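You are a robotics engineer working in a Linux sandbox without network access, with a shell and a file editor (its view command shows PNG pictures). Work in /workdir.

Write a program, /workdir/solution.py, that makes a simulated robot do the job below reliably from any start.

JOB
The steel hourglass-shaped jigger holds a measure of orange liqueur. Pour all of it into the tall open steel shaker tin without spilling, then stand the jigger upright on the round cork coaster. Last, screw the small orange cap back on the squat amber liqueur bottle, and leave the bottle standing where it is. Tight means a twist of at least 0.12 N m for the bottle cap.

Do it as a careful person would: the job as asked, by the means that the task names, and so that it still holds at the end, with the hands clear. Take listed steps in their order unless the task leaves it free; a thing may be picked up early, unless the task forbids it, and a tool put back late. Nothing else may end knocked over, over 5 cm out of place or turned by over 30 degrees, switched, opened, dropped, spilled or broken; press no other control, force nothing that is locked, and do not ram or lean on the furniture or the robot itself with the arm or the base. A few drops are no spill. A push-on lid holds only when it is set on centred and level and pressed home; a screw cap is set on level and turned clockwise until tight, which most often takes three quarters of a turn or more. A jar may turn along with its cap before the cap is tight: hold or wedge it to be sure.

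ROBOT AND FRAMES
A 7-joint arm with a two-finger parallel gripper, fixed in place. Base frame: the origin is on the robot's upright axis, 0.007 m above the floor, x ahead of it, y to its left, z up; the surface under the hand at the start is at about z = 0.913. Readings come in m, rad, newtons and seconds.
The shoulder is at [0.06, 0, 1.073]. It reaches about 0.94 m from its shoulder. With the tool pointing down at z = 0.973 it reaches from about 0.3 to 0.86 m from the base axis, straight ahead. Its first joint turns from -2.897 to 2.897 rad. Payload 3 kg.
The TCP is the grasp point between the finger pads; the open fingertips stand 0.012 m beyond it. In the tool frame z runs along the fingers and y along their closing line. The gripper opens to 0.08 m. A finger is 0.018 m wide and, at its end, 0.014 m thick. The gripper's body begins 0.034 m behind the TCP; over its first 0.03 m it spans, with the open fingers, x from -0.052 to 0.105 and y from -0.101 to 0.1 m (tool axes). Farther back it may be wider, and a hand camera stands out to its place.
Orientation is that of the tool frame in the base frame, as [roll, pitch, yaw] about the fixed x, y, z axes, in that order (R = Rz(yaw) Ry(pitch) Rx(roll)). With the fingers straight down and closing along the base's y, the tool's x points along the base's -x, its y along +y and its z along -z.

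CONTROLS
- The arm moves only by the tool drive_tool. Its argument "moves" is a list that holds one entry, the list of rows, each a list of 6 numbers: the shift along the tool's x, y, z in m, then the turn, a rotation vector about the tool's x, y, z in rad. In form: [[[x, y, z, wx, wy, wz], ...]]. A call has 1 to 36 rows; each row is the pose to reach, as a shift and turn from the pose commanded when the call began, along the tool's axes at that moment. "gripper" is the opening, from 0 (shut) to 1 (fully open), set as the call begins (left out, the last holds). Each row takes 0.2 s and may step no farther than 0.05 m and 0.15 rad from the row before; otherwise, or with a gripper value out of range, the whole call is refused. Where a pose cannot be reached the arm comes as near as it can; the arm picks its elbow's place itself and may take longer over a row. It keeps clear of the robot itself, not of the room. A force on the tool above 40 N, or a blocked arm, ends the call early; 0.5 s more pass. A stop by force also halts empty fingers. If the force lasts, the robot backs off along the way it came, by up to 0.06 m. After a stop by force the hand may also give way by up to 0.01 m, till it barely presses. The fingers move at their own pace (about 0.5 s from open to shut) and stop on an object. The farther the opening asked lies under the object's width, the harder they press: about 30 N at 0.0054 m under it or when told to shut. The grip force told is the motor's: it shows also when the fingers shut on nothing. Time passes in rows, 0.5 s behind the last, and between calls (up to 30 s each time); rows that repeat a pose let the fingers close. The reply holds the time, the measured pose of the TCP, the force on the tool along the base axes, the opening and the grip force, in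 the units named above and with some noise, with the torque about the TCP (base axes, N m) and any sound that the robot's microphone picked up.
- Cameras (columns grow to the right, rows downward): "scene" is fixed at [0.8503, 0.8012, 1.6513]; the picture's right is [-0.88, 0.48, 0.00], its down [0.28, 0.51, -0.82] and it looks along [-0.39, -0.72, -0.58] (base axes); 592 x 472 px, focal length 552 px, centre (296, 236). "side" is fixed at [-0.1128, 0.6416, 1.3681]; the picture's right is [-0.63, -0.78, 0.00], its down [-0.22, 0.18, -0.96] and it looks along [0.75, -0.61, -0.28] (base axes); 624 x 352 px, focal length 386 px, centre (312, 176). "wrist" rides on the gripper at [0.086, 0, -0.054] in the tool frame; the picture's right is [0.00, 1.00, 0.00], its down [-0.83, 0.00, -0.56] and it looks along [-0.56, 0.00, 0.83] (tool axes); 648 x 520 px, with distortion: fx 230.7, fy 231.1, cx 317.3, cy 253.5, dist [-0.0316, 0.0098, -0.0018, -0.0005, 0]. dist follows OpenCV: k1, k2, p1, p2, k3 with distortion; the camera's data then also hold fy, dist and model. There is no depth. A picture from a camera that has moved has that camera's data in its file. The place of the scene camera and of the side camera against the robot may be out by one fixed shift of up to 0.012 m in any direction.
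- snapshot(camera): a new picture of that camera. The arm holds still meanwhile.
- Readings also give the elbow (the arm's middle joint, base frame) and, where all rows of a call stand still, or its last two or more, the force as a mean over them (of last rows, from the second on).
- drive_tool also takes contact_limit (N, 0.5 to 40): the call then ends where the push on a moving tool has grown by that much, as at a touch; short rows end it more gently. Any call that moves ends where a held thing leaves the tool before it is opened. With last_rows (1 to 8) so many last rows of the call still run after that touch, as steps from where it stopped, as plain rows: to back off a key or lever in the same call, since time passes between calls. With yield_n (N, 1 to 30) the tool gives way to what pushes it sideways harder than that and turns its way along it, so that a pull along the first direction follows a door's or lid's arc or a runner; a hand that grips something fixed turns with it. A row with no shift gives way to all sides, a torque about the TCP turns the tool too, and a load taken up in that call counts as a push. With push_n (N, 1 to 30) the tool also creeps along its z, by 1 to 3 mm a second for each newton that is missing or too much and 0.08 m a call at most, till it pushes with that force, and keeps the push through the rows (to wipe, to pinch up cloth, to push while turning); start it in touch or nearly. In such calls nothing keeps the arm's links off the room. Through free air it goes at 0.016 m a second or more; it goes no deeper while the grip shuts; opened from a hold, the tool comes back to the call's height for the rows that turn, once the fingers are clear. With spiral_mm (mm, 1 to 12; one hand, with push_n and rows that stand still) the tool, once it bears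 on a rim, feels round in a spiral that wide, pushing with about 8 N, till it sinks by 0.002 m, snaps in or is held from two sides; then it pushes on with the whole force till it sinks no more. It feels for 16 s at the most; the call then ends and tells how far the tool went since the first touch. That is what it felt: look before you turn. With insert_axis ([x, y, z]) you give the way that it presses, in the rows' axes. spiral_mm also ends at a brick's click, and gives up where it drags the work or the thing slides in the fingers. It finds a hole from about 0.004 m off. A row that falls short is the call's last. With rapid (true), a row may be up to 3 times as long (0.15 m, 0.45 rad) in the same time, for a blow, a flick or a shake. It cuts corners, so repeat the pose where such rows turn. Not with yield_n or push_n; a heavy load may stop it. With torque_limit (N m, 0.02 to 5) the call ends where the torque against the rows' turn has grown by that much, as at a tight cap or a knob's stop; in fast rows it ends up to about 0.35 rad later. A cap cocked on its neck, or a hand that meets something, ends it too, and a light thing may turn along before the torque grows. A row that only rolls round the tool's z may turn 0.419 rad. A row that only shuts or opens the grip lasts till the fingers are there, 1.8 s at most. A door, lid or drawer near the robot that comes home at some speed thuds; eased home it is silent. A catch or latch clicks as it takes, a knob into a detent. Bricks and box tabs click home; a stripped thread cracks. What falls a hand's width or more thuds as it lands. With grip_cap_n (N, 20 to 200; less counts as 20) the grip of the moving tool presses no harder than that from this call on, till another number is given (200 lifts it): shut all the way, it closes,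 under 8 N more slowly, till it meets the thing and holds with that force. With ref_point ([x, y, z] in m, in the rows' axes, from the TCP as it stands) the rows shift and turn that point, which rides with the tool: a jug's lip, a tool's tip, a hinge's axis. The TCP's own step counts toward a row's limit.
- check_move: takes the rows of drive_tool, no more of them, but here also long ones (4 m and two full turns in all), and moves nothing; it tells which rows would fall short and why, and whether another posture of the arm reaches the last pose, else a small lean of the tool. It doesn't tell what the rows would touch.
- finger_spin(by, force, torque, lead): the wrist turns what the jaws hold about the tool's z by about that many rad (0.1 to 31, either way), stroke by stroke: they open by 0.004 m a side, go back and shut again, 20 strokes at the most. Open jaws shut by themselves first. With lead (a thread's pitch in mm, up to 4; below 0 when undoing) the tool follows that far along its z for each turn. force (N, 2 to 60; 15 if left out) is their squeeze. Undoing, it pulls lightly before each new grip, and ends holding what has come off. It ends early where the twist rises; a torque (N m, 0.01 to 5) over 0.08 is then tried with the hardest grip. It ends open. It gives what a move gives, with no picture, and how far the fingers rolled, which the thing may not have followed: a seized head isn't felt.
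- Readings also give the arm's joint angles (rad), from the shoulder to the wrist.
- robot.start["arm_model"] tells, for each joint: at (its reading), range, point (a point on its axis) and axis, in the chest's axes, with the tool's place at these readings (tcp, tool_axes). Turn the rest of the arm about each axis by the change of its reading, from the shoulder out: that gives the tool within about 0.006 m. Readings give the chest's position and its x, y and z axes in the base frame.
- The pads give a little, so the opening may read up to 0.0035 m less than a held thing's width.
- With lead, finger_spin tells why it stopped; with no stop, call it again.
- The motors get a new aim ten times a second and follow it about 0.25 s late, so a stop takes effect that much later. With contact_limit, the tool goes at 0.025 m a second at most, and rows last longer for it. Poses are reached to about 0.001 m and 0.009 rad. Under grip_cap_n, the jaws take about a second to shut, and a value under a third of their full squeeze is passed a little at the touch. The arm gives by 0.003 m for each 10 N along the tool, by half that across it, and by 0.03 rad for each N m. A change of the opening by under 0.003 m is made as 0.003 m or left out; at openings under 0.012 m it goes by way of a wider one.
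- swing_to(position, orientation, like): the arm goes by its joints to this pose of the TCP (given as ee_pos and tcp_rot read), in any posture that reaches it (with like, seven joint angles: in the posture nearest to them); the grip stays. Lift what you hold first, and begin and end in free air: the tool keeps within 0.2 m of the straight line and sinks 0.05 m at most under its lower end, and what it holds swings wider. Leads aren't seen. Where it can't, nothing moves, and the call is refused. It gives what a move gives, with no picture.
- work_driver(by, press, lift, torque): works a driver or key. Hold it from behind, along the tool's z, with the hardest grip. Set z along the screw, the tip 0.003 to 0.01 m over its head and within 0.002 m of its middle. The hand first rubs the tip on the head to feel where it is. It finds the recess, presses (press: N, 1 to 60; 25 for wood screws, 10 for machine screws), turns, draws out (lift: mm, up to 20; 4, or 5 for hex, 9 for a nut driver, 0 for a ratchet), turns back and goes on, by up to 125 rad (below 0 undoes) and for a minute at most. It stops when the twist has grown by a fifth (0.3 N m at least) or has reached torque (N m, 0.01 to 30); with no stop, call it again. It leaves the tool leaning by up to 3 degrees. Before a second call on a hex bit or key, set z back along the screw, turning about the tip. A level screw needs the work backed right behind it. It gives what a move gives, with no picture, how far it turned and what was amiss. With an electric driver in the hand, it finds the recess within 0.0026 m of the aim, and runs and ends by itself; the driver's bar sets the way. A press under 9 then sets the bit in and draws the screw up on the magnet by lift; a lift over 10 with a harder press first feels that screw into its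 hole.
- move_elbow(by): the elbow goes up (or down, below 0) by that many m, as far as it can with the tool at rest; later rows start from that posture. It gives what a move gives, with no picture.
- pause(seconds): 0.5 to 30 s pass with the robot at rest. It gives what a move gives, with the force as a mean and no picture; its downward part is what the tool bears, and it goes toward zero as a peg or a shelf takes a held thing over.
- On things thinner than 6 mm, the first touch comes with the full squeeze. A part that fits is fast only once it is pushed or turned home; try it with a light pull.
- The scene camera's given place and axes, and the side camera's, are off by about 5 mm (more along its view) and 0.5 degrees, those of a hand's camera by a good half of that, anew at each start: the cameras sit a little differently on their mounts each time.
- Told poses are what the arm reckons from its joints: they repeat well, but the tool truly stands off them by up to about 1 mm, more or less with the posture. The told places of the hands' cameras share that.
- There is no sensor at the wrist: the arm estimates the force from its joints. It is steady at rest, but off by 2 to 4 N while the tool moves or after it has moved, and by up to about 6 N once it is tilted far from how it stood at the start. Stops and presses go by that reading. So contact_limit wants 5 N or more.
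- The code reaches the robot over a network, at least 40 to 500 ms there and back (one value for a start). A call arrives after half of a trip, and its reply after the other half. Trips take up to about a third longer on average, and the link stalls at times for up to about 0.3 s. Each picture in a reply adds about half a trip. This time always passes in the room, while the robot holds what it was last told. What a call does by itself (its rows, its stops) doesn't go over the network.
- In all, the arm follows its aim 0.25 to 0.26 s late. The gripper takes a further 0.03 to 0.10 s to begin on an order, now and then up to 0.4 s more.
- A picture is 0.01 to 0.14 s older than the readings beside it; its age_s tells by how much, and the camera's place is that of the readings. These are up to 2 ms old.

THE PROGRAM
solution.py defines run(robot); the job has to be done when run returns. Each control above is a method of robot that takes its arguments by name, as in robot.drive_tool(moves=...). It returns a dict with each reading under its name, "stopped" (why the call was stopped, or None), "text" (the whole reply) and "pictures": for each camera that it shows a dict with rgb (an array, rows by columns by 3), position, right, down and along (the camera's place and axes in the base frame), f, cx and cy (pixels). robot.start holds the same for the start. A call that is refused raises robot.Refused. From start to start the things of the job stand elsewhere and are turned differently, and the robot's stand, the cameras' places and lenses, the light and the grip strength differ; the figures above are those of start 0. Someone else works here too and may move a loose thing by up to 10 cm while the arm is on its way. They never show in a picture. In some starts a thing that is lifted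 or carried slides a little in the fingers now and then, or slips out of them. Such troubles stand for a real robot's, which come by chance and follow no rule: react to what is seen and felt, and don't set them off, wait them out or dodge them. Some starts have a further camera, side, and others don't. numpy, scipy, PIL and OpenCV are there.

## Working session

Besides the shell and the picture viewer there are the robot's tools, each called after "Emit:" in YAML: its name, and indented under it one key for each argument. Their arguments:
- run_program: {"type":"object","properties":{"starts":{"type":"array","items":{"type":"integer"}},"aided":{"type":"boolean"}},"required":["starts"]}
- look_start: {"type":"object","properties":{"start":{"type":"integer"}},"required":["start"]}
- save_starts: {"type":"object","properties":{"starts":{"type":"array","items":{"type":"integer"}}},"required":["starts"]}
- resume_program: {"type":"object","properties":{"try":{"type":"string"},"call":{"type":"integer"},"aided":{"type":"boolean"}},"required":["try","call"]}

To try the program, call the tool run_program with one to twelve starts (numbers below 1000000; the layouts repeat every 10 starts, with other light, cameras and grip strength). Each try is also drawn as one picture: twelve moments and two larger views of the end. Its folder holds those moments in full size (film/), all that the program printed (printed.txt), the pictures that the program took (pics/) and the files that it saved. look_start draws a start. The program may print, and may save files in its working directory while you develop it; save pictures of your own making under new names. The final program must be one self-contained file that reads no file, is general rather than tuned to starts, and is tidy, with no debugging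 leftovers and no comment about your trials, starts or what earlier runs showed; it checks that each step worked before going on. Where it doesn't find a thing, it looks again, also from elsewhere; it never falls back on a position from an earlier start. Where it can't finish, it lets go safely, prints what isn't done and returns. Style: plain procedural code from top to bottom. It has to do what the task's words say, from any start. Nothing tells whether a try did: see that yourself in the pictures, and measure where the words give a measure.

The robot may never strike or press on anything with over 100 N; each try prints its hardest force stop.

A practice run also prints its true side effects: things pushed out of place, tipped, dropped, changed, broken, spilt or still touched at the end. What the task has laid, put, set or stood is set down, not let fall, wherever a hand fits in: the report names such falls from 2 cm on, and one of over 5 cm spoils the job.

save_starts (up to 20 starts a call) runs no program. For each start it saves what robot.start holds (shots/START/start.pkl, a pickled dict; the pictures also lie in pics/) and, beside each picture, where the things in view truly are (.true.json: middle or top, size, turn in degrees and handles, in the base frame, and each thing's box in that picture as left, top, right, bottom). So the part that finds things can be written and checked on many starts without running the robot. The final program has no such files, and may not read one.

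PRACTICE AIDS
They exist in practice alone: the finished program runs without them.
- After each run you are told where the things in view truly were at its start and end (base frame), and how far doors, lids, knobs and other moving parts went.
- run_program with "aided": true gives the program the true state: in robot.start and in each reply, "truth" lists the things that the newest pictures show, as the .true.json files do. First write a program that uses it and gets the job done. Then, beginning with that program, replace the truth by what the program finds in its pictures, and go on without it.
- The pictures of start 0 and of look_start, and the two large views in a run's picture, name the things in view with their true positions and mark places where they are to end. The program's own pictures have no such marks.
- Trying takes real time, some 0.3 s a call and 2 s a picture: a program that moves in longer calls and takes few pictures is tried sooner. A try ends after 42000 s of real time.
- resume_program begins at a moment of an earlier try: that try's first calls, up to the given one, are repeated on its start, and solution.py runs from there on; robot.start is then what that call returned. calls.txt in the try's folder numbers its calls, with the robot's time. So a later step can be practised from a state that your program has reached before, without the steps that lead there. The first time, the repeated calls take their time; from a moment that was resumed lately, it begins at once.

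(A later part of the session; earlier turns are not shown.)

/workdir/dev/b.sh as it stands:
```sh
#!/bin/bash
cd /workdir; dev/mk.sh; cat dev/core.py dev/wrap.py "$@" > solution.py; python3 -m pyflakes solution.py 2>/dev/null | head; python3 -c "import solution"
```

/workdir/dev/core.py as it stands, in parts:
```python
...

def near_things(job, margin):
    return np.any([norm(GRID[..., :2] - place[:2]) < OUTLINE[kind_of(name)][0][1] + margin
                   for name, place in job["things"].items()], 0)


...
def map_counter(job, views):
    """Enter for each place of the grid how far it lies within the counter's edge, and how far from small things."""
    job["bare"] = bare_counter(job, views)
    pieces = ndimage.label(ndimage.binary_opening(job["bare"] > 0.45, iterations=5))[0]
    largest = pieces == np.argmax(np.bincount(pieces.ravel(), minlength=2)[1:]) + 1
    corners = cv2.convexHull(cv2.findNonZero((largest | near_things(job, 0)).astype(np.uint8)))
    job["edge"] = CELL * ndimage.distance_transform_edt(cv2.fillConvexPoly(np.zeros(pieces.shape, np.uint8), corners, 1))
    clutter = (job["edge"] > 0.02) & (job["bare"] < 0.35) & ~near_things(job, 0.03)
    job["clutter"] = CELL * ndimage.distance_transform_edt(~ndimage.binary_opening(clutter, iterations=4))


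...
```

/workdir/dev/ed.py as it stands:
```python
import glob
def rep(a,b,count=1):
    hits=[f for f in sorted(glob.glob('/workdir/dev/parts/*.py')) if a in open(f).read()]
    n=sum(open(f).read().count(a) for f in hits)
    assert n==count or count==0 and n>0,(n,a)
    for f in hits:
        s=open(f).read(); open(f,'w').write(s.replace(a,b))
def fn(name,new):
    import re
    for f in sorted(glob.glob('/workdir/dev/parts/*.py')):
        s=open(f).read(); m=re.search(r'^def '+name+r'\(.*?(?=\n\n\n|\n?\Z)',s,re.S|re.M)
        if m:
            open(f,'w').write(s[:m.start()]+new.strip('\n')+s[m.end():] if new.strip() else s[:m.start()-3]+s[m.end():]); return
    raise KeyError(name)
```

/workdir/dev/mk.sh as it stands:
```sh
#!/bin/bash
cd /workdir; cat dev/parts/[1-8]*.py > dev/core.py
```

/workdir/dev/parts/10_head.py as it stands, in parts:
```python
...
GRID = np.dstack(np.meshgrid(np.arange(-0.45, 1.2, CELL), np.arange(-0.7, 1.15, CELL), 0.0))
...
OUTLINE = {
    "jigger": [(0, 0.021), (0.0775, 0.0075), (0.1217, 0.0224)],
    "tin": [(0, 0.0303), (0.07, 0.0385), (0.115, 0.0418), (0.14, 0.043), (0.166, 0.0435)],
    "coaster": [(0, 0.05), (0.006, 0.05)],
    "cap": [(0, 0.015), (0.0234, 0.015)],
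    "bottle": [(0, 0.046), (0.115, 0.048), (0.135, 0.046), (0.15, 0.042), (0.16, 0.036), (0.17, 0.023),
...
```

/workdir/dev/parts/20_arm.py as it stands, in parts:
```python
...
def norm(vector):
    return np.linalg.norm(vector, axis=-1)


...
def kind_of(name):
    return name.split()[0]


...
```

```bash
cd /workdir; cat dev/parts/60_plan*
```

```text
# ---------------------------------------------------------------- ways of working

PAD = np.array([0, 0, 0.002])                   # middle of the finger pads in the tool frame
OPEN = 0.06                                     # opening with which the hand comes onto a thing and leaves it
GRIP_HEIGHT = {"jigger": 0.074, "cap": 0.0162}  # where the pads take each thing
GRIP_WIDTH = {"jigger": 0.019, "cap": 0.0313}
TILTS = np.radians(np.arange(0, 116, 5))        # the jigger's tilts in a pour
SET_ON = 0.0145                                 # how far the cap goes over the neck before its thread bears
STROKE = np.radians(30)                         # how far one grip turns the cap


def grip_pitches(name, axis):
    """Pitches of the fingers against a thing, as if it stood upright, that may take it, with what each costs."""
    if name == "jigger":
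        return {0.1: 0.0, 0.22: 0.3, 0.35: 0.7, 0.48: 1.0}
    if axis[2] > 0.5:
        return {1.57: 0.0, 1.36: 0.5, 1.78: 0.5, 1.15: 1.0, 1.95: 1.0, 0.95: 1.5, 0.82: 2.0}
    return {0.35: 0.0, 0.1: 0.3, 2.55: 0.3, 2.8: 0.6} if axis[2] > -0.5 else {-1.08: 0.0, -2.32: 0.0}


def grip_height(name, axis):
    return GRIP_HEIGHT[name] if axis[2] > -0.5 else height_of(name) - GRIP_HEIGHT[name]


def grip_point(job, name, rot):
    """Where the tool stands, with the given axes, to take a thing."""
    axis = axis_of(job, name)
    return job["things"][name] + grip_height(name, axis) * axis - rot @ PAD


def hold_of(job, name, pos, rot):
    """How a thing sits in the tool frame once the fingers, closing at this pose, have squared it."""
    axis = unit(axis_of(job, name) @ rot * [1, 0, 1])
    point = PAD + (grip_point(job, name, rot) - pos) @ rot * [1, 0, 1]
    return {"name": name, "foot": point - grip_height(name, axis_of(job, name)) * axis, "axis": axis}


def pitch_of(hold):
    """The pitch of the fingers at which the held thing is upright."""
    return np.arctan2(-hold["axis"][2], hold["axis"][0])


def load_of(hold):
    """A held thing as balls in the tool frame."""
    if hold is None:
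        return None
    heights, radii = np.array(OUTLINE[hold["name"]]).T
    z = np.linspace(0.006, heights[-1] - 0.006, int(heights[-1] / 0.011) + 1)
    return np.c_[hold["foot"] + np.outer(z, hold["axis"]), np.interp(z, heights, radii) + 0.002]


def uprighted(hold, rot):
    """The tool axes nearest to rot with which the held thing stands upright."""
    axis = rot @ hold["axis"]
    lean = np.cross(axis, UP)
    return turn(unit(lean) * np.arctan2(norm(lean), axis[..., 2])[..., None]) @ rot


def stand_off(pos, rot):
    """The point back and above pos from which the open hand comes onto a thing."""
    return pos + 0.08 * unit(UP - rot[..., 2] * [1, 1, 0])


def pour_paths(job, hold):
    """Ways to come down beside the tin and tip the jigger with its lip low over it: places, axes and costs."""
    tin = job["things"]["tin"]
    toward, drift, spin = choices(np.radians(np.arange(-90, 91, 15)), [-0.5, 0, 0.5], [-0.4, 0, 0.4])
    tipping = turn(level(toward + np.pi / 2)[:, None] * TILTS[:, None])
    rot = yaw(np.outer(drift, TILTS)) @ tipping @ yaw(np.outer(spin, TILTS)) @ hand(0.0, pitch_of(hold))
    flow = level(toward[:, None] + np.outer(drift, TILTS))
    top, radius = OUTLINE["jigger"][-1]
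    lip = rot @ (hold["foot"] + top * hold["axis"])
    lip += radius * (np.cos(TILTS)[:, None] * flow - np.outer(np.sin(TILTS), UP))
    short = np.interp(np.degrees(TILTS), [0, 25, 60, 115], [0.056, 0.014, 0.013, 0.004])  # of the tin's axis
    pos = height_of("tin") * UP - short[:, None] * flow - lip
    heights = np.arange(0.008, 0.18, 0.003)
    centres, radii = hand_balls(pos + tin, rot, GRIP_WIDTH["jigger"], load_of(hold))
    drop = heights[np.argmax([gap_to(job, "tin", centres + height * UP, radii) > 0.005 for height in heights], 0)]
    later = np.abs(np.subtract.outer(TILTS, TILTS))
    drop = np.max(drop[:, None, :] - 0.09 * (np.hypot(later, 0.1) - 0.1), -1)
    cost = 60 * drop[:, 5:14].mean(1) + 0.2 * (np.abs(drift) + np.abs(spin))
    pos = pos + drop[..., None] * UP
    hover = pos[:, :1] + np.maximum(0, top + 0.03 - drop[:, :1, None]) * UP
    side, shape = choices(bearing(job, tin) + np.linspace(-2, 2, 21), np.flatnonzero(cost < 6.5))
    pos = tin + apply(yaw(side)[:, None], np.hstack([hover, pos])[shape])
    return pos, yaw(side)[:, None] @ np.hstack([rot[:, :1], rot])[shape], 1.5 * cost[shape]


def set_down_paths(pos, rot):
    """Paths that come down onto each of the poses and draw back from it."""
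    pos = np.stack([pos + 0.025 * UP, pos, (pos + stand_off(pos, rot)) / 2, stand_off(pos, rot)], 1)
    return pos, np.repeat(rot[:, None], 4, 1)


def coaster_paths(job, hold):
    """Ways to stand the held thing on the coaster: places, axes and costs."""
    rot = hand(np.arange(42) * np.pi / 21, pitch_of(hold))
    pos = job["things"]["coaster"] + height_of("coaster") * UP - rot @ hold["foot"]
    return set_down_paths(pos, rot) + (np.zeros(len(pos)),)


def room_at(job, spots):
    """How far spots on the counter lie from its edge and from anything on it."""
    gaps = [norm(spots[..., :2] - place[:2]) - max(radius for _, radius in OUTLINE[kind_of(name)])
            for name, place in job["things"].items()]
    return np.min(gaps + [on_map(job["edge"], spots), on_map(job["clutter"], spots)], 0)


def counter_paths(job, hold):
    """Ways to put the held thing down on a roomy spot, upright or else on its side: places, axes and costs."""
    spots = GRID[::12, ::12].reshape(-1, 3) + job["counter"] * UP
    out = norm((spots - job["arm"]["points"][0])[:, :2])
    cost = 30 * np.maximum(0, 0.13 - room_at(job, spots)) + 30 * np.maximum(0, abs(out - 0.55) - 0.13)
    cost += 2 * norm(spots - tool(job)[0])
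    tilts = [0.0] if hold["name"] == "jigger" else [0, np.pi / 2, -np.pi / 2, 1.89, -1.89]
    spot, azimuth, tilt = choices(np.argsort(cost)[:5], np.arange(16) * np.pi / 8, tilts)
    rot = hand(azimuth, pitch_of(hold) + tilt)
    lowest = np.min([z * np.cos(tilt) - r * np.abs(np.sin(tilt)) for z, r in OUTLINE[hold["name"]]], 0)
    pos, downward = spots[spot] - np.outer(lowest, UP) - rot @ hold["foot"], rot[:, 2, 2] < 0.2
    return set_down_paths(pos[downward], rot[downward]) + ((cost[spot] + abs(tilt))[downward],)


def screw_paths(job, hold):
    """Ways to lower the cap onto the neck and turn it by a stroke: places, axes and costs."""
    neck = job["things"]["bottle"] + height_of("bottle") * UP
    rot = hand(np.arange(48)[:, None] * np.pi / 24 - np.r_[0, np.linspace(-0.05, STROKE + 0.05, 7)], pitch_of(hold))
    pos = neck + np.outer(np.r_[0.035, np.full(7, -SET_ON - 0.005)], UP) - rot @ hold["foot"]
    return pos, rot, np.zeros(len(pos))


# For each place that a thing is carried to: the ways to work there, and how wide the jaws go meanwhile.
WORK = {"tin": (pour_paths, 0.019), "coaster": (coaster_paths, OPEN), "counter": (counter_paths, OPEN),
        "bottle": (screw_paths, 0.046)}


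# ---------------------------------------------------------------- planning

LEG = 0.36  # the longest straight leg of a route
JOINT_WEIGHTS = np.array([0.2, 0.3, 0.2, 0.4, 0.7, 0.5, 0.4])


def low_elbow(job, joints):
    return 2 * np.maximum(0, job["counter"] + 0.4 - forward(job["arm"], joints)[2][..., 3, 2])


def distinct_best(cost, postures, count):
    """Indices of the cheapest postures that differ clearly from each other."""
    picked = []
    for i in np.argsort(cost):
        if np.isinf(cost[i]) or len(picked) == count:
            break
        if (np.abs(postures[picked, 3:] - postures[i, 3:]).max(1) > 0.25).all():
            picked.append(i)
    return picked


def work_goals(job, hold, target):
    """The best ways to work at a target: their paths, the postures that they begin in, and their costs."""
    pos, rot, own = WORK[target][0](job, hold)
    near = (norm(pos - 0.21 * rot[..., 2] - job["arm"]["points"][1]) < 0.8).all(1)
    path, lean, wrist = choices(np.arange(len(pos)), [-1, 0, 1], [-2.3, -1.3, 0, 1.3, 2.3])
    drawn = np.argsort(own[path] - 99 * near[path] - 1.5 * job["dice"].gumbel(size=len(path)))[:1800]
    path = path[drawn]
    first = postures_for(job, pos[path, 0], rot[path, 0], lean[drawn], wrist[drawn])[0]
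    coarse = np.unique(np.linspace(0, pos.shape[1] - 1, 9).round().astype(int))
    cost = path_cost(job, first, pos[path][:, coarse], rot[path][:, coarse], WORK[target][1], load_of(hold), target)[0]
    cost += own[path] + low_elbow(job, first)
    best = distinct_best(cost, first, 150)
    return {"pos": pos[path[best]], "rot": rot[path[best]], "own": own[path[best]], "joints": first[best],
            "cost": cost[best], "target": target, "opening": WORK[target][1]}


def cruise_goals(job, joints):
    """Poses at cruising height that lie handy for a posture, in the form of goals of work."""
    pos, rot = forward(job["arm"], joints)[:2]
    radius, aside, heading, dip = choices([0.42, 0.54, 0.66], [-0.25, 0, 0.25], [-0.7, 0, 0.7], [0, 0.5])
    pos = job["arm"]["points"][0] * [1, 1, 0] + radius[:, None] * level(bearing(job, pos) + aside)
    pos += (job["counter"] + CRUISE) * UP
    rot = yaw(heading) @ turn(np.outer(0 * dip if job["hold"] else dip, np.cross(UP, rot[:, 2]))) @ rot
    joints, slack = reach(job["arm"], np.tile(joints, (len(pos), 1)), pos, rot, 25)
    return {"pos": pos[:, None], "rot": rot[:, None], "own": 0 * slack, "joints": joints,
            "cost": np.minimum(20, strain(slack, FAR)), "target": None, "opening": 0.08}


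def leg_costs(job, joints, pos, rot, hold, first=False):
    """Costs of going straight from postures to poses, and the postures reached.

    A first leg may be as tight as its start is. A load had best stay low and over the counter.
    """
    opening, load = GRIP_WIDTH[hold["name"]] if hold else 0.08, load_of(hold)
    pos0, rot0 = forward(job["arm"], joints)[:2]
    way, axes = between(pos0, rot0, pos, rot, 16)
    postures, slack = follow(job["arm"], joints, way, axes)
    gaps = np.zeros(way.shape[:2])
    gaps[slack > -1] = clearance(job, postures[slack > -1], opening, load)
    effort = 1 + 40 * np.maximum(0, 1 - gaps / 0.05) ** 2
    if hold and not job["full"]:
        effort += 15 * (way[..., 2] - job["counter"]) + 15 * np.maximum(0, 1 - on_map(job["edge"], way) / 0.13) ** 2
        if "tin" in job["things"]:
            effort += 10 * (norm((way - job["things"]["tin"])[..., :2]) < 0.08)
    slack += first * np.maximum(0, 0.06 - reach(job["arm"], joints, pos0, rot0, 0)[1])
    gap = gaps.min(1) + first * np.maximum(0, 0.005 - clearance(job, joints, opening, load))
    cost = 0.1 + apart(pos0, rot0, pos, rot) * effort.mean(1) + 0.5 * strain(slack, gap)
    return cost + 2 * np.abs(np.diff(postures, axis=1)).max((1, 2)) ** 2, postures[:, -1]


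def blindness(job, hold, name, pos, rot):
    """Cost of poses from which the hand camera does not see a thing well past the load."""
    view = hand_view(job, dict(job["picture"], told=(MOUNT, MOUNT_AXES)), GRIP_WIDTH[hold["name"]], hold)
    top, radius = OUTLINE[name][-1]
    ring = job["things"][name] + top * UP + radius * level(np.arange(12) * np.pi / 6)
    return 6 * np.maximum(0, 0.75 - sample(view["open"], project(view, (ring - pos[:, None]) @ rot)).mean(1))


def random_steps(job, joints, aims, hold):
    """For each posture a pose, at most a leg away, that lies more or less on the way to its aim."""
    dice, count = job["dice"], len(joints)
    pos0, rot0 = forward(job["arm"], joints)[:2]
    share = np.clip(dice.uniform(-0.2, 1.2, (count, 3)), 0, 1)
    scatter = dice.choice([0.01, 0.04, 0.08, 0.15], (count, 1))
    pos = pos0 + share[:, [0, 0, 1]] * (forward(job["arm"], aims)[0] - pos0) + scatter * dice.normal(size=(count, 3))
    pos[:, 2] = np.clip(pos[:, 2], job["counter"] + (GRIP_HEIGHT[hold["name"]] if hold else 0.02) + 0.03,
                        job["counter"] + CRUISE + 0.2)
    rot = forward(job["arm"], joints + share[:, 2:] * np.clip(aims - joints, -1.5, 1.5))[1]
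    rot = turn(scatter * dice.normal(size=(count, 3)) * [1.5, 1.5, 5]) @ rot
    if hold and job["full"]:
        rot = uprighted(hold, rot)
    share = np.minimum(1, LEG / apart(pos0, rot0, pos, rot))[:, None]
    return pos0 + share * (pos - pos0), rot0 @ turn(share * turn_vector(inverse(rot0) @ rot))


def plan_route(job, start, goals, hold=None, sight=False, rounds=10):
    """Grow a tree of straight legs from a posture to the goals. Gives the cost, the stops' postures and the goal.

    With sight, the last leg begins where the target can be seen.
    """
    nodes, costs, parents = start[None], np.zeros(1), np.zeros(1, int)
    tried, grown = np.zeros((1, len(goals["cost"])), bool), np.zeros(0, int)
    best = (np.inf, None, None)
    for count in range(1, 4 * rounds + 1 if len(goals["cost"]) else 0):
        pos, rot = forward(job["arm"], nodes)[:2]
        blind = blindness(job, hold, goals["target"], pos, rot) if sight else 0 * costs
        way = apart(pos[:, None], rot[:, None], goals["pos"][:, 0], goals["rot"][:, 0])
        promise = costs[:, None] + goals["cost"] + 5 * way + 2 * norm((nodes[:, None] - goals["joints"]) * JOINT_WEIGHTS)
        order = promise + blind[:, None] + 99 * (tried | (way > LEG)) - 0.3 * job["dice"].gumbel(size=way.shape)
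        node, goal = np.unravel_index(np.argsort(order, None)[:50], way.shape)
        tried[node, goal] = True
        cost, reached = leg_costs(job, nodes[node], goals["pos"][goal, 0], goals["rot"][goal, 0], hold, node == 0)
        cost += path_cost(job, reached, goals["pos"][goal], goals["rot"][goal], goals["opening"], load_of(hold),
                          goals["target"])[0]
        cost = np.where(way[node, goal] > LEG, np.inf, cost + costs[node] + blind[node] + goals["own"][goal])
        if cost.min() < best[0]:
            stops, last = [reached[np.argmin(cost)]], node[np.argmin(cost)]
            while last:
                stops, last = [nodes[last]] + stops, parents[last]
            best = cost.min(), stops, goal[np.argmin(cost)]
        if count >= rounds and best[0] < goals["cost"].min() + 5 * count / rounds:
            break
        cell = np.unique(np.round(nodes[:, 3:] / 0.5) @ [1, 20, 400, 8000], return_inverse=True)[1]
        score = promise.min(1) + np.bincount(cell[grown], minlength=len(nodes))[cell] / 100 + 99 * (costs > best[0])
        weight = np.exp(2 * (score.min() - score)) / np.bincount(cell)[cell]
        node = job["dice"].choice(len(nodes), 200, p=weight / weight.sum())
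        goal = np.argmin(promise[node] - 0.5 * job["dice"].gumbel(size=promise[node].shape), 1)
        cost, reached = leg_costs(job, nodes[node], *random_steps(job, nodes[node], goals["joints"][goal], hold), hold,
                                  node == 0)
        clear, grown = np.isfinite(cost), np.r_[grown, node]
        nodes, costs = np.vstack([nodes, reached[clear]]), np.r_[costs, (costs[node] + cost)[clear]]
        parents, tried = np.r_[parents, node[clear]], np.pad(tried, ((0, clear.sum()), (0, 0)))
    return best


def route_up(job, joints):
    return plan_route(job, joints, cruise_goals(job, joints), job["hold"], rounds=5)[:2]


def without(job, name):
    return dict(job, things={other: place for other, place in job["things"].items() if other != name})


def plan_grip(job, name, target):
    """The route down to where the hand stands off a thing, for the grip that best suits the work at the target."""
    later, axis, grips = without(job, name), axis_of(job, name), []
    azimuth, lean, wrist = choices(np.arange(42) * np.pi / 21, [-1, 0, 1], [-2.3, -1.3, 0, 1.3, 2.3])
    for pitch, pitch_cost in grip_pitches(name, axis).items():
        rot = frame_along(axis) @ hand(azimuth + job["dice"].uniform(), pitch)
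        pos = grip_point(job, name, rot)
        gripping, slack = postures_for(job, pos, rot, lean, wrist)
        cost, ready = path_cost(later, gripping, *between(pos, rot, stand_off(pos, rot), rot, 6), OPEN, target="coaster")
        cost = np.where(slack > 0, cost + pitch_cost + low_elbow(job, gripping), np.inf)
        if np.isfinite(cost).any():
            hold = hold_of(job, name, pos[0], rot[0])
            goals = work_goals(later, hold, target)
            for i in distinct_best(cost, gripping, 12 if len(goals["cost"]) else 0):
                rough = cost[i] + np.min(goals["cost"] + 2 * norm((goals["joints"] - gripping[i]) * JOINT_WEIGHTS))
                lifted = reach(job["arm"], gripping[i], pos[i] + 0.03 * UP, rot[i], 5)[0]
                grips.append((rough, cost[i], ready[i], lifted, hold, goals))
    plans = []
    for rough, cost, ready, lifted, hold, goals in sorted(grips, key=lambda grip: grip[0])[:8]:
        up_cost, stops = route_up(job, ready)
        if np.isfinite(up_cost):
            cost += up_cost + plan_route(later, lifted, goals, hold, rounds=6)[0]
            note(job, "grip", name, rough, cost, pitch_of(hold), ready)
            if np.isfinite(cost):
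                plans.append((cost, stops[::-1] + [ready]))
        if len(plans) == 3:
            break
    return min(plans, key=lambda plan: plan[0])[1] if plans else None


def plan_regrip(job):
    """The route down to where the hand stands over the cap that sits on the bottle."""
    later, poses = without(job, "cap"), []
    for pitch, pitch_cost in grip_pitches("cap", UP).items():
        rot = hand(0.0, pitch)
        goals = work_goals(later, hold_of(job, "cap", grip_point(job, "cap", rot), rot), "bottle")
        poses += zip(goals["cost"][:2] + pitch_cost, goals["joints"])
    for _, ready in sorted(poses, key=lambda pose: pose[0]):
        cost, stops = route_up(job, ready)
        if np.isfinite(cost):
            return stops[::-1] + [ready]
    raise RuntimeError("there is no clear way to the cap on the bottle")
```

```bash
cd /workdir; cat dev/parts/70_look*
```

```text
# ---------------------------------------------------------------- looking

THINGS = ("coaster", "tin", "bottle", "mezcal", "cap", "strainer", "martini", "martini 2", "jigger", "pint")
# The dark lines round the inside of the jigger: their radii, their heights, and how high they seem under liqueur.
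MARK_RADII = np.array([0.0213, 0.019, 0.0166, 0.0136, 0.0073])
MARKS_EMPTY = np.array([0.1215, 0.1153, 0.1082, 0.0983, 0.0785])
MARKS_FULL = np.array([0.1215, 0.1153, 0.1088, 0.102, 0.0855])


def snapshot(job):
    job["picture"] = make_view(job["robot"].snapshot(camera="wrist")["pictures"]["wrist"])
    return job["picture"]


def look(job):
    return hand_view(job, snapshot(job), job["now"]["opening"], job["hold"])


def go_up(job):
    """Rise to cruising height."""
    for _ in range(4):
        if tool(job)[0][2] > job["counter"] + CRUISE - 0.02:
            return
        for posture in route_up(job, joints_now(job))[1] or []:
            travel(job, *forward(job["arm"], posture)[:2])
            if strayed(job, posture):
                break
    raise RuntimeError("there is no clear way up")


def overview(job, azimuth, steep):
    """A picture from cruising height: from over the things if steep, else from the robot's side of them."""
    radius, pitch, roll = (0.6, 0.9, 0.0) if steep else (0.46, 1.5, np.pi)
    pos = job["arm"]["points"][0] + radius * level(azimuth)
    pos[2] = job["counter"] + CRUISE
    swing(job, postures_for(job, pos, hand(azimuth, pitch, roll))[0])
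    return snapshot(job)


def calibrate(job, pictures):
    """Set the camera's mount and the counter's height from pictures with open, empty fingers."""
    job["mount"], job["things"] = mount_error(pictures), {}
    views = [hand_view(job, picture, 0.08) for picture in pictures]
    job["colour"] = counter_colour(views)
    find(job, "coaster", views, leeway=0.02)
    if job["things"]:
        job["things"]["coaster"] = refine(job, "coaster", job["things"]["coaster"], views, 0.003, 0.02)
        job["counter"] = job["things"]["coaster"][2]
        for name in ("tin", "bottle", "mezcal"):
            find(job, name, views, leeway=0.005)
        fit_together(job, views)


def find_all(job, views):
    """Keep the things that the views show standing in their places, and search for all others."""
    for name in list(job["things"]):
        place = job["things"][name] = refine(job, name, job["things"][name], views, 0.004, 0.00003)
        if job["fallen"].pop(name, None) is not None or not is_like(name, *likeness(job, name, place, views)[:2]):
            note(job, "gone", name, likeness(job, name, place, views))
            del job["things"][name]
    for name in THINGS:
        if name not in job["things"] and not (name == "cap" and job["mapped"]):
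            find(job, name, views)
        if name not in job["things"] and name in GRIP_WIDTH and job["mapped"]:
            find_fallen(job, name, views)
    if job["things"] and not job["mapped"]:
        map_counter(job, views)
        job["mapped"] = True


def survey(job, wanted):
    """Look over the whole counter, and again from other places as long as a wanted thing is missing."""
    go_up(job)
    sweep = [-0.1, 0.4, 0.9, 1.4][::1 if bearing(job, tool(job)[0]) < 0.65 else -1]
    pictures = [overview(job, azimuth, False) for azimuth in sweep]
    for steep, azimuths in ((True, 0.65 + 0.72 * (np.array(sweep[::-1]) - 0.65)), (True, [-0.4, -0.1, 0.3, 0.65, 1.0, 1.4]),
                            (False, [1.15, 0.65, 0.15, -0.5])):
        pictures += [overview(job, azimuth, steep) for azimuth in azimuths]
        if not job["mapped"]:
            calibrate(job, pictures)
        if job["things"]:
            find_all(job, [hand_view(job, picture, 0.08) for picture in pictures])
        note(job, "things", job["things"], job["counter"])
        if all(name in job["things"] for name in wanted):
            return


def jigger_marks(pose, eye, full):
    """Points and directions of the lines inside the jigger that the eye sees through its mouth."""
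    frame, heights = frame_along(pose["axis"]), MARKS_FULL if full else MARKS_EMPTY
    eye = (eye - pose["foot"]) @ frame
    mark, angle = choices(np.arange(len(heights)), np.arange(36) * np.pi / 18)
    points = heights[mark, None] * UP + MARK_RADII[mark, None] * level(angle)
    at_mouth = points + (eye - points) * (heights[0] - points[:, 2:]) / (eye[2] - points[:, 2:])
    shown = norm(at_mouth[:, :2]) < MARK_RADII[0] + np.where(mark, -0.001, 0.001)
    return points[shown] @ frame.T + pose["foot"], level(angle + np.pi / 2)[shown] @ frame.T


def close_views(job, blur):
    """The newest picture as two views in the tool frame, one of its edges and one of its dark lines."""
    view = remount(job["picture"], MOUNT, MOUNT_AXES, job["mount"])
    return (dict(view, field=edge_field(edge_tensor(view["rgb"], 0.6 * blur))),
            dict(view, field=line_field(view["rgb"], blur)))


def hold_match(views, hold, full, shifts=np.zeros((1, 3))):
    """How well a hold matches the close views, for each shift of it."""
    agree, seen = edge_support(views[0], *posed_contour(hold["name"], hold["foot"], hold["axis"], views[0]["pos"]), shifts)
    if hold["name"] == "jigger":
        marks = edge_support(views[1], *jigger_marks(hold, views[1]["pos"], full), shifts)
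        agree, seen = agree + marks[0], seen + marks[1]
    return agree / (seen + 0.15 * seen.max() + 15)


def slid(hold, shift, angle):
    """A hold shifted, and turned about the fingers' closing line."""
    rot = turn([0, angle, 0])
    return dict(hold, foot=PAD + shift + rot @ (hold["foot"] - PAD), axis=rot @ hold["axis"])


def measure_hold(job):
    """How the held thing sits in the fingers by the newest picture. It is as before, unless that is clearly wrong."""
    hold = old = job["hold"]
    for blur, scope, steps, aside, angles in ((1.8, 0.008, 29, [0], np.linspace(-0.36, 0.36, 19)),
                                              (1.2, 0.0012, 9, [-0.0004, 0, 0.0004], np.linspace(-0.06, 0.06, 13)),
                                              (1.2, 0.0003, 5, [-0.00015, 0, 0.00015], np.linspace(-0.012, 0.012, 7))):
        views, trials = close_views(job, blur), []
        shifts = np.stack(choices(np.linspace(-scope, scope, steps), aside, np.linspace(-scope, scope, steps)), 1)
        for angle in angles:
            turned = slid(hold, 0, angle)
            merit = hold_match(views, turned, job["full"], shifts) - 10 * norm(shifts)
            merit -= 0.2 * norm(turned["axis"] - old["axis"])
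            trials.append((merit.max(), slid(hold, shifts[np.argmax(merit)], angle)))
        hold = max(trials, key=lambda trial: trial[0])[1]
    match, old_match = (hold_match(views, each, job["full"])[0] for each in (hold, old))
    note(job, "hold", hold["name"], hold["foot"], hold["axis"], match, old_match, hold_match(views, hold, not job["full"])[0], job["now"]["opening"])
    return hold if match > max(0.2, old_match + 0.07) else old


def check_hold(job):
    """Feel and see that the held thing is still in the fingers, and enter how it sits there now."""
    if abs(job["now"]["opening"] - GRIP_WIDTH[job["hold"]["name"]]) > 0.006:
        raise RuntimeError(f"the {job['hold']['name']} is not in the fingers")
    snapshot(job)
    job["hold"] = measure_hold(job)
    return hand_view(job, job["picture"], job["now"]["opening"], job["hold"])


def shows(job, name, view):
    """Whether enough of a thing's outline lies open in a view to judge it by."""
    return likeness(job, name, job["things"][name], [view])[2] > 30


def watch(job, name):
    """A new view, in which the load and, unless it is hidden, the named thing are seen to be in their places."""
    view = check_hold(job) if job["hold"] else look(job)
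    if name in job["things"] and shows(job, name, view):
        place = refine(job, name, job["things"][name], [view], 0.008)
        edges, colours, seen = likeness(job, name, place, [view])
        note(job, "watch", name, place, edges, colours, seen)
        if edges < 0.55 and not is_like(name, 1.6 * edges, 1 if name in job["fallen"] else 1.6 * colours):
            del job["things"][name]
            job["fallen"].pop(name, None)
            raise RuntimeError(f"the {name} is not where it was")
    return view


def locate(job, name, views, leeway=0.0003):
    """Enter the place at which the views show a thing, and give how far that is from its former one."""
    old = job["things"][name]
    job["things"][name] = refine(job, name, old, views, 0.008, leeway)
    if name in job["fallen"]:
        enter_pose(job, name, job["things"][name], job["fallen"][name], views)
    note(job, "shift", name, job["things"][name], job["things"][name] - old, axis_of(job, name))
    return job["things"][name] - old


def search_with_load(job, name):
    """Look for a thing that has been moved, from here and then from above, with the load kept upright."""
    views = [look(job)]
    go_up(job)
    pos, rot = tool(job)
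    for angle in (0, 0.5, -0.5, 1.0, -1.0):
        if np.isfinite(leg_costs(job, joints_now(job)[None], pos, yaw(angle) @ rot, job["hold"], True)[0][0]):
            travel(job, pos, yaw(angle) @ rot)
            views.append(look(job))
        if angle < 0:
            find(job, name, views)
            if name in job["things"]:
                return
    raise RuntimeError(f"the {name} is not found")
```

```bash
cd /workdir; cat dev/parts/80_job* dev/parts/85_run*
```

```text
# ---------------------------------------------------------------- handling

TIGHT = 0.12    # twist of a tight cap, N m
PRESS = 16      # N down on the cap, so that the bottle holds on the counter against that twist
THREAD = 0.004  # the cap sinks by this much in a turn


def regripped(pos, rot, old, new):
    """The tool poses that put a thing, held as new, where the given poses put it when held as old."""
    slide = hand(0.0, pitch_of(old)).T @ hand(0.0, pitch_of(new))
    return pos + rot @ (old["foot"] - slide @ new["foot"]), rot @ slide


def come_down(job, name, stops):
    """Follow a route from cruising height down to a thing, watching it. Gives the views on the way."""
    go_up(job)
    swing(job, stops[0])
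    set_jaws(job, OPEN)
    views = [watch(job, name)]
    for posture in stops[1:]:
        pos, rot = forward(job["arm"], posture)[:2]
        if np.isinf(path_cost(job, joints_now(job), *between(*tool(job), pos[None], rot, 16), OPEN, target=name)[0][0]):
            raise RuntimeError(f"there is no clear way down to the {name}")
        travel(job, pos, rot)
        views.append(watch(job, name))
    return views


def grasp(job, name, stops):
    """Come onto a thing by a route, steering by the hand camera, and close the fingers on it."""
    views = come_down(job, name, stops)
    axis, planned = axis_of(job, name), forward(job["arm"], stops[-1])[1]
    for share in (0.4, 0.0, 0.0):
        locate(job, name, views[-3:], 0.002)
        rot = turn(np.cross(axis, axis_of(job, name))) @ planned
        pos = grip_point(job, name, rot)
        if not glide(job, pos + share * (stand_off(pos, rot) - pos), rot, speed=0.06):
            raise RuntimeError(f"the hand was held up at the {name}")
        views.append(watch(job, name))
    set_jaws(job, GRIP_WIDTH[name] + 0.012)
    set_jaws(job, 0, 6, grip_cap_n=60)
    job["hold"] = hold_of(job, name, *tool(job))
    del job["things"][name]
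    job["fallen"].pop(name, None)
    check_hold(job)


def take(job, name, target):
    """Pick a thing up in a grip that suits the work at the target."""
    stops = plan_grip(job, name, target)
    if not stops:
        raise RuntimeError(f"there is no clear way to take the {name}")
    grasp(job, name, stops)
    pos, rot = tool(job)
    glide(job, pos + 0.03 * UP, rot, speed=0.05)
    check_hold(job)


def carry(job, target):
    """Bring the held thing over the target. Gives the path of the work there and the last views of the target."""
    if target in THINGS and target not in job["things"]:
        search_with_load(job, target)
    views = []
    for _ in range(8):
        hold = job["hold"]
        if job["full"]:
            travel(job, tool(job)[0], uprighted(hold, tool(job)[1]))
        goals = work_goals(job, hold, target)
        seen = views and norm(views[-1]["pos"] - job["things"][target] - height_of(target) * UP) < 0.25
        cost, stops, goal = plan_route(job, joints_now(job), goals, hold, sight=target in THINGS and not seen)
        note(job, "carry", target, cost, [forward(job["arm"], s)[0] for s in stops or []])
        if not stops:
            break
        for posture in stops:
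            travel(job, *regripped(*forward(job["arm"], posture)[:2], hold, job["hold"]))
            view = watch(job, target)
            if target in THINGS and shows(job, target, view):
                views.append(view)
            if norm(job["hold"]["axis"] - hold["axis"]) > 0.08 or strayed(job, posture):
                break
        pos, rot = regripped(goals["pos"][goal], goals["rot"][goal], hold, job["hold"])
        if posture is stops[-1] and follow(job["arm"], joints_now(job), pos[None], rot[None])[1][0] > 0.03:
            if norm(job["hold"]["axis"] - hold["axis"]) <= 0.08:
                return pos, rot, views[-3:] or [view]
    raise RuntimeError(f"there is no clear way to the {target}")


def set_down(job, pos, rot):
    """Lower the held thing till it rests, with the tool at about this pose. Then let go and draw back."""
    for _ in range(4):
        hold = job["hold"]
        travel(job, pos + 0.009 * UP, rot)
        check_hold(job)
        pos, rot = regripped(pos, rot, hold, job["hold"])
        if norm(job["hold"]["axis"] - hold["axis"]) < 0.04:
            break
    if not touch_down(job, pos - 0.014 * UP, rot):
        raise RuntimeError(f"nothing bears the {hold['name']}")
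    note(job, "touched", tool(job)[0] - pos)
    set_jaws(job, GRIP_WIDTH[hold["name"]] + 0.008, 6)
    set_jaws(job, OPEN)
    job["hold"], job["things"][hold["name"]] = None, pos + rot @ job["hold"]["foot"]
    glide(job, stand_off(pos, rot), rot, speed=0.08)


def pour_liqueur(job):
    if not job["hold"]:
        take(job, "jigger", "tin")
    for _ in range(2):
        pos, rot, views = carry(job, "tin")
        hold = job["hold"]
        pos = pos + locate(job, "tin", views)
        travel(job, pos[1], rot[1])
        pos, rot = regripped(pos + locate(job, "tin", views + [watch(job, "tin")]), rot, hold, job["hold"])
        travel(job, pos[1], rot[1])
        send(job, pos[2:], rot[2:])
        job["now"] = job["robot"].pause(seconds=3)
        tilt = np.arccos(UP @ tool(job)[1] @ job["hold"]["axis"])
        back = np.arange(max(1, np.argmin(angle_between(rot, tool(job)[1]))), 0, -1)
        travel(job, pos[back[0]], rot[back[0]])
        job["full"] = job["full"] and tilt < np.radians(100)
        send(job, pos[back], rot[back])
        check_hold(job)
        if job["full"]:
            raise RuntimeError("the jigger was not tipped far enough to run empty")
        if hold_match(close_views(job, 1.2), job["hold"], False) > hold_match(close_views(job, 1.2), job["hold"], True):
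            return


def stand_jigger(job):
    if not job["hold"]:
        take(job, "jigger", "coaster")
    pos, rot, views = carry(job, "coaster")
    set_down(job, pos[1] + locate(job, "coaster", views), rot[1])
    views = [watch(job, "jigger"), watch(job, "coaster")]
    locate(job, "jigger", views)
    locate(job, "coaster", views)
    if norm(job["things"]["jigger"] - job["things"]["coaster"]) > 0.025:
        raise RuntimeError("the jigger stands off the middle of the coaster")


def set_cap_on(job):
    views = carry(job, "bottle")[2]
    locate(job, "bottle", views, 0.002)
    for offset in np.array([(0, 0), (0, 0), (1, 0), (-1, 0), (0, 1), (0, -1), (2, 0), (-2, 0)]) * 0.0014:
        for height in (0.02, 0.005):
            rot = uprighted(job["hold"], tool(job)[1])
            pos = job["things"]["bottle"] + height_of("bottle") * UP - rot @ job["hold"]["foot"]
            pos += offset @ [np.cross(rot[:, 1], UP), rot[:, 1]]
            glide(job, pos + height * UP, rot, speed=0.04)
            if height > 0.01:
                locate(job, "bottle", views[-2:] + [watch(job, "bottle")], 0.002)
        touch_down(job, pos - (SET_ON + 0.012) * UP, rot)
        note(job, "sunk", tool(job)[0] - pos)
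        if pos[2] - tool(job)[0][2] > SET_ON - 0.005:
            check_hold(job)
            return
    raise RuntimeError("the cap does not go onto the neck")


def turn_cap(job, angle, rows):
    """Turn the gripped cap clockwise while pressing it down. Gives the twist that is read at the end."""
    (pos, rot), centre = tool(job), job["things"]["cap"]
    turns = yaw(-angle * np.arange(1, rows + 1) / rows)
    if not send(job, centre + turns @ (pos - centre), turns @ rot, push_n=PRESS, insert_axis=(-UP @ rot).tolist()):
        raise RuntimeError("the hand was held up in turning the cap")
    return (job["now"]["ft_torque"] + np.cross(tool(job)[0] - centre, job["now"]["contact_force"]))[2]


def feel_twist(job):
    """The twist that the cap takes. It is rocked a little, so that the offset of the readings drops out."""
    twists = []
    for count, least in ((2, 0.5 * TIGHT), (4, 0.75 * TIGHT), (8, TIGHT)):
        twists += [(-turn_cap(job, -0.04, 3) + turn_cap(job, 0.04, 3)) / 2 for _ in range(count)]
        if np.mean(twists) < least:
            break
    return np.mean(twists)


def tighten_cap(job):
    """Turn the cap stroke by stroke till it is felt to be very tight once, or tight twice."""
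    pos, rot = tool(job)
    job["hold"], job["things"]["cap"], firmness = None, pos + rot @ job["hold"]["foot"], 0
    while job["strokes"] < 30:
        turn_cap(job, 0, 6)
        parts = 1 if job["strokes"] < 8 else 3
        for _ in range(parts):
            turn_cap(job, STROKE / parts, 9 // parts)
            twist = feel_twist(job)
            note(job, "twist", job["strokes"], twist)
            firmness += int(twist > TIGHT) + int(twist > 1.4 * TIGHT)
            if firmness >= 2:
                break
        job["strokes"] += 1
        set_jaws(job, 0.046)
        job["things"]["cap"] = job["things"]["cap"] - THREAD * STROKE / (2 * np.pi) * UP
        glide(job, grip_point(job, "cap", rot) + 0.0006 * PRESS * UP, rot)
        locate(job, "cap", [watch(job, "cap")])
        note(job, "cap", tool(job)[0] - grip_point(job, "cap", rot))
        if firmness >= 2:
            break
        glide(job, grip_point(job, "cap", rot), rot)
        set_jaws(job, 0, 6)
    glide(job, tool(job)[0] + 0.05 * UP, rot, speed=0.08, gripper=0.046 / 0.08)
    if firmness < 2:
        raise RuntimeError("the cap does not get tight")


# ---------------------------------------------------------------- the job

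def cap_bottle(job):
    if not job["hold"] and job["things"]["cap"][2] > job["counter"] + 0.1:
        grasp(job, "cap", plan_regrip(job))
    else:
        if not job["hold"]:
            take(job, "cap", "counter" if axis_of(job, "cap")[2] < -0.5 else "bottle")
        if np.sin(pitch_of(job["hold"])) < -0.4:
            pos, rot, _ = carry(job, "counter")
            set_down(job, pos[1], rot[1])
            del job["things"]["cap"]
            raise RuntimeError("the cap was upside down and has been laid on its side")
        set_cap_on(job)
    tighten_cap(job)


STEPS = [(pour_liqueur, ("jigger", "tin", "coaster"), "the liqueur is not poured into the tin"),
         (stand_jigger, ("jigger", "coaster"), "the jigger does not stand on the coaster"),
         (cap_bottle, ("cap", "bottle"), "the cap is not tight on the bottle")]


def take_stock(job):
    """After a trouble: let things come to rest, and open the fingers unless they still hold their load."""
    job["now"] = job["robot"].pause(seconds=2)
    if job["hold"] and abs(job["now"]["opening"] - GRIP_WIDTH[job["hold"]["name"]]) > 0.006:
        job["hold"] = None
    if not job["hold"]:
        set_jaws(job, 0.08)


def main(job):
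    robot = job["robot"]
    steps = list(STEPS)
    for _ in range(6):
        try:
            if not job["hold"]:
                survey(job, [name for _, names, _ in steps for name in names])
            while steps:
                step, names, _ = steps[0]
                missing = [name for name in names if name not in job["things"]]
                if missing and not job["hold"]:
                    raise RuntimeError(f"the {missing[0]} is not found")
                step(job)
                steps.pop(0)
            go_up(job)
            break
        except (RuntimeError, robot.Refused) as trouble:
            print(f"Trouble: {trouble}.")
            note(job, "TROUBLE", str(trouble))
            take_stock(job)
    print("Not done: " + "; ".join(text for _, _, text in steps) + "." if steps else "Done.")
```

```bash
cd /workdir/dev; cat mkjobs.py t_plan.py data.py why.sh calls.py v_at.py m.py; ls ../runs | tail -30
```

```text
from data import *
from core import *
import core
J={};ims=[]
for s in range(60,70):
    run=f'../runs/017_start{s}'; LOG,NOTES=pickle.load(open(run+'/log.pkl','rb'))
    job,views=survey_of(run); job.update(fallen={},dice=np.random.default_rng(0),strokes=0,mapped=True,full=True); map_counter(job,views); J[s]=job
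    im=np.dstack([job['bare'],np.minimum(1,job['edge']/.1)*.5+job['bare']*.5,np.maximum(job['bare']*.5,job['clutter']==0)]); ims.append(cv2.resize((im[::-1]*255).astype(np.uint8),None,fx=.6,fy=.6))
pickle.dump(J,open('jobs.pkl','wb')); cv2.imwrite('/tmp/v.png',np.vstack([np.hstack(ims[:5]),np.hstack(ims[5:])]))
from data import *
from core import *
import core, multiprocessing as mp
np.set_printoptions(precision=2)
def at(job,q):
    p,R=forward(job['arm'],q)[:2]; job['now']={'ee_pos':p,'tcp_rot':Rotation.from_matrix(R).as_euler('xyz'),'joint angles':q,'opening':.08}
def one(a):
    k,job=a; N=[]; core.note=lambda j,*a:N.append(a); out=f'{k}'; T=dict(job['things'])
    for name,targets in(('jigger',['tin','coaster']),('cap',['bottle'])):
        t=time.time(); N.clear(); stops=plan_grip(job,name,targets[0])
        if not stops: out+=f'\n   FAIL {name}'; job['full']=False; continue
        q=stops[-1]; p,R=forward(job['arm'],q)[:2]; g=grip_point(job,name,R); hold=hold_of(job,name,g,R); ql=reach(job['arm'],q,g+.03*UP,R,8)[0]; del job['things'][name]
        out+=f"\n  {name} {time.time()-t:.0f}s p {pitch_of(hold):.2f} {[(round(float(n[2]),1),round(float(n[3]),1)) for n in N][:4]} down {len(stops)-1}"
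        for tg in targets:
            t=time.time(); at(job,ql); G=work_goals(job,hold,tg); c,st,goal=plan_route(job,ql,G,hold,True); out+=f" | {tg} {G['cost'].min():.1f}>{c:.1f} {time.time()-t:.0f}s"
            if st is None: out+=' FAIL'; break
            out+=f" z{np.round((forward(job['arm'],np.array(st))[0][:,2]-job['counter']-GRIP_HEIGHT[name])*100).astype(int)}"
            P,Rs=G['pos'][goal],G['rot'][goal]; Q=follow(job['arm'],st[-1],P[None],Rs[None])[0][0]
            if tg=='tin':
                lip=(P+Rs@(hold['foot']+.1217*hold['axis']))[1:,2]-.0228*np.sin(TILTS)-job['counter']-.166; out+=f" lip {(lip[4:16:3]*1e3).round().astype(int)}"; job['full']=False; ql=Q[1]
            if tg=='coaster':
                job['things']['jigger']=T['coaster']+.006*UP; c=route_up(job,Q[-1])[0]; out+=f' up {c:.1f}'+' FAIL'*bool(np.isinf(c))
        job['things']['jigger']=T['coaster']+.006*UP; job['full']=False
    return out
if __name__=='__main__':
    for o in mp.Pool(2).imap(one,pickle.load(open('jobs.pkl','rb')).items()): print(o,flush=True)
import sys; sys.path.insert(0,'/workdir/dev')
import pickle, glob, json, time, numpy as np
np.set_printoptions(precision=3,suppress=True,linewidth=170)
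NAMES={'jigger':'jigger','shaker tin':'tin','coaster':'coaster','orange liqueur bottle':'bottle','mezcal bottle':'mezcal','bottle pourer':'mezcal','bottle cap':'cap','shaker strainer top':'strainer','shaker cap':'strainer','pint glass':'pint'}
def rz(d): a=np.radians(d); return np.array([[np.cos(a),-np.sin(a)],[np.sin(a),np.cos(a)]])
REL={'cap':rz(133)@[.642-.836,.32-.049],'strainer':rz(133)@[.551-.836,.424-.049],'martini':rz(133)@[.345-.836,.453-.049],'martini 2':rz(135)@[.46-.865,.54-.039],'pint':rz(178)@[.634-.442,.119-.314]}
def truth_of(log):
    T={}; zt=None
    for l in log:
        for t in l.get('truth',[]):
            if t['name']=='shaker tin': zt=t['foot_top_z'][0]
            if t['name'] in NAMES and NAMES[t['name']] not in T:
                T[NAMES[t['name']]]=np.array(t.get('centre',t.get('top'))[:2])
                if NAMES[t['name']]=='mezcal': my=t['yaw']
    if 'mezcal' in T:
        for k,v in REL.items(): T.setdefault(k,T['mezcal']+rz(my)@v)
    return {k:np.r_[v,zt] for k,v in T.items()},zt
def layouts():
    L={}
    for f in sorted(glob.glob('/workdir/runs/007_*/e3.pkl')):
        L[int(f.split('start')[1][:-7])]=truth_of(pickle.load(open(f,'rb')))
    T,zt=L[7]; L[17]=({k:np.r_[rz(45)@(v[:2]-T['jigger'][:2])+[.139,.45],zt] for k,v in T.items()},zt)
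    return L
def offline_job(T,zt):
    import core
    s=pickle.load(open('/workdir/shots/3/start.pkl','rb'))
    return dict(now=s,arm=core.read_arm(s),things=dict(T),counter=zt,tables={k:core.distance_table(v) for k,v in core.OUTLINE.items()})
def job_at(run,i):
    import core
    LOG,NOTES=pickle.load(open(run+'/log.pkl','rb'))
    k=max(j for j in range(i+1) if LOG[j][3]); job=dict(LOG[k][3]); job['picture']=core.make_view(LOG[k][2]['pictures']['wrist'])
    job['now']=[l[2] for l in LOG[:i+1] if 'ee_pos' in l[2]][-1]; job['tables']={k:core.distance_table(v) for k,v in core.OUTLINE.items()}
    core.note=lambda j,*a:print('note',*a)
    return job,LOG
def survey_of(run):
    import core
    LOG,NOTES=pickle.load(open(run+'/log.pkl','rb'))
    k=min(j for j,l in enumerate(LOG) if l[3] and l[3]['things']); job=job_at(run,k)[0]
    return job,[core.hand_view(job,core.make_view(l[2]['pictures']['wrist']),.08) for l in LOG[:k] if l[3]]
#!/bin/bash
# why.sh N runs... : the N notes before each trouble
n=$1; shift
for r in "$@"; do echo "== $r"; grep -v -E " (find|things|grip) |the force on the tool changed" /workdir/runs/$r/notes.txt | grep -B$n TROUBLE | cut -c1-165; done
from data import *
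LOG,NOTES=pickle.load(open(sys.argv[1]+'/log.pkl','rb'))
a,b=int(sys.argv[2]),int(sys.argv[3])
for i,(n,k,r,st) in list(enumerate(LOG))[a:b]:
    if n=='snapshot' or 'ee_pos' not in r: continue
    o={x:(np.round(y,3).tolist() if not isinstance(y,str) else y) for x,y in k.items() if x not in('moves','like','position','orientation')}
    m=k.get('moves'); extra=[l for l in r['text'].split('\n') if l.split(':')[0] not in('time_s','ee_pos','tcp_rot','contact_force','mean force','ft_torque','opening','grasp_force','joint angles','elbow','chest position','chest axes') and not l.startswith('joints allow')]
    print(i,n[:5],r['time_s'],(len(m[0]),np.round(m[0][-1],3).tolist()) if m else '',o or '',r['ee_pos'],'F',r['contact_force'],'T',r['ft_torque'],r['opening'],r['grasp_force'],np.round(r['joint angles'],2).tolist() if len(sys.argv)>4 else '',' | '.join(extra)[:260])
from data import *
from core import *
run=sys.argv[1]; P=np.array(eval(sys.argv[2])); W=int(sys.argv[3]); ims=[]
LOG,NOTES=pickle.load(open(run+'/log.pkl','rb')); last=[l[3] for l in LOG if l[3]][-1]
for i in range(int(sys.argv[4]),int(sys.argv[5])):
    n,k,r,st=LOG[i]
    if n!='snapshot': continue
    v=hand_view(last,make_view(r['pictures']['wrist']),.08); c=project(v,P)
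    if sample(v['open'],c[None])[0]<.5: continue
    im=cv2.resize(cv2.getRectSubPix(np.ascontiguousarray(r['pictures']['wrist']['rgb'][...,::-1]),(2*W,2*W),tuple(c)),(260,260),interpolation=cv2.INTER_CUBIC)
    cv2.putText(im,str(i),(5,20),0,.6,(0,255,0),2); ims.append(im)
while len(ims)%5: ims.append(ims[0]*0)
cv2.imwrite('/tmp/v.png',np.vstack([np.hstack(ims[i:i+5]) for i in range(0,len(ims),5)]))
import sys, cv2, numpy as np
# usage: m.py out cols scale files...
out,cols,sc=sys.argv[1],int(sys.argv[2]),float(sys.argv[3])
ims=[]
for f in sys.argv[4:]:
    r=cv2.imread(f); im=np.zeros((520,648,3),np.uint8); im[:r.shape[0],:r.shape[1]]=r[:520,:648]
    im=cv2.resize(im,None,fx=sc,fy=sc,interpolation=cv2.INTER_AREA); cv2.putText(im,f.split('/')[-1][:-4],(5,im.shape[0]-8),0,0.5,(0,255,255),1); ims.append(im)
while len(ims)%cols: ims.append(ims[0]*0)
cv2.imwrite(out,np.vstack([np.hstack(ims[i:i+cols]) for i in range(0,len(ims),cols)]))
007_start2
007_start4
007_start5
007_start53
007_start6
007_start7
007_start8
008_start38
009_start38
010_start38
011_start38
012_start38
013_start38
014_start38
015_start19
015_start4
016_start12
016_start19
016_start3
016_start4
017_start60
017_start61
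017_start62
017_start63
017_start64
017_start65
017_start66
017_start67
017_start68
017_start69
```

```bash
cd /workdir/dev; export OMP_NUM_THREADS=1 OPENBLAS_NUM_THREADS=1
cat > /tmp/p.py <<'EOF'
from ed import *
fn('near_things','''
def near_things(job, margin, names=None):
    return np.any([norm(GRID[..., :2] - place[:2]) < OUTLINE[kind_of(name)][0][1] + margin
                   for name, place in job["things"].items() if name in (names or [name])], 0)
''')
rep('''    corners = cv2.convexHull(cv2.findNonZero((largest | near_things(job, 0)).astype(np.uint8)))
''','''    largest |= near_things(job, 0, ("coaster", "tin", "bottle", "mezcal", "cap"))
    corners = cv2.convexHull(cv2.findNonZero(largest.astype(np.uint8)))
''')
rep('''ndimage.binary_opening(clutter, iterations=4))''','''ndimage.binary_opening(clutter, iterations=5))''')
EOF
PYTHONPATH=. python3 /tmp/p.py; ./b.sh; python3 mkjobs.py
```

```text
(no output)
```

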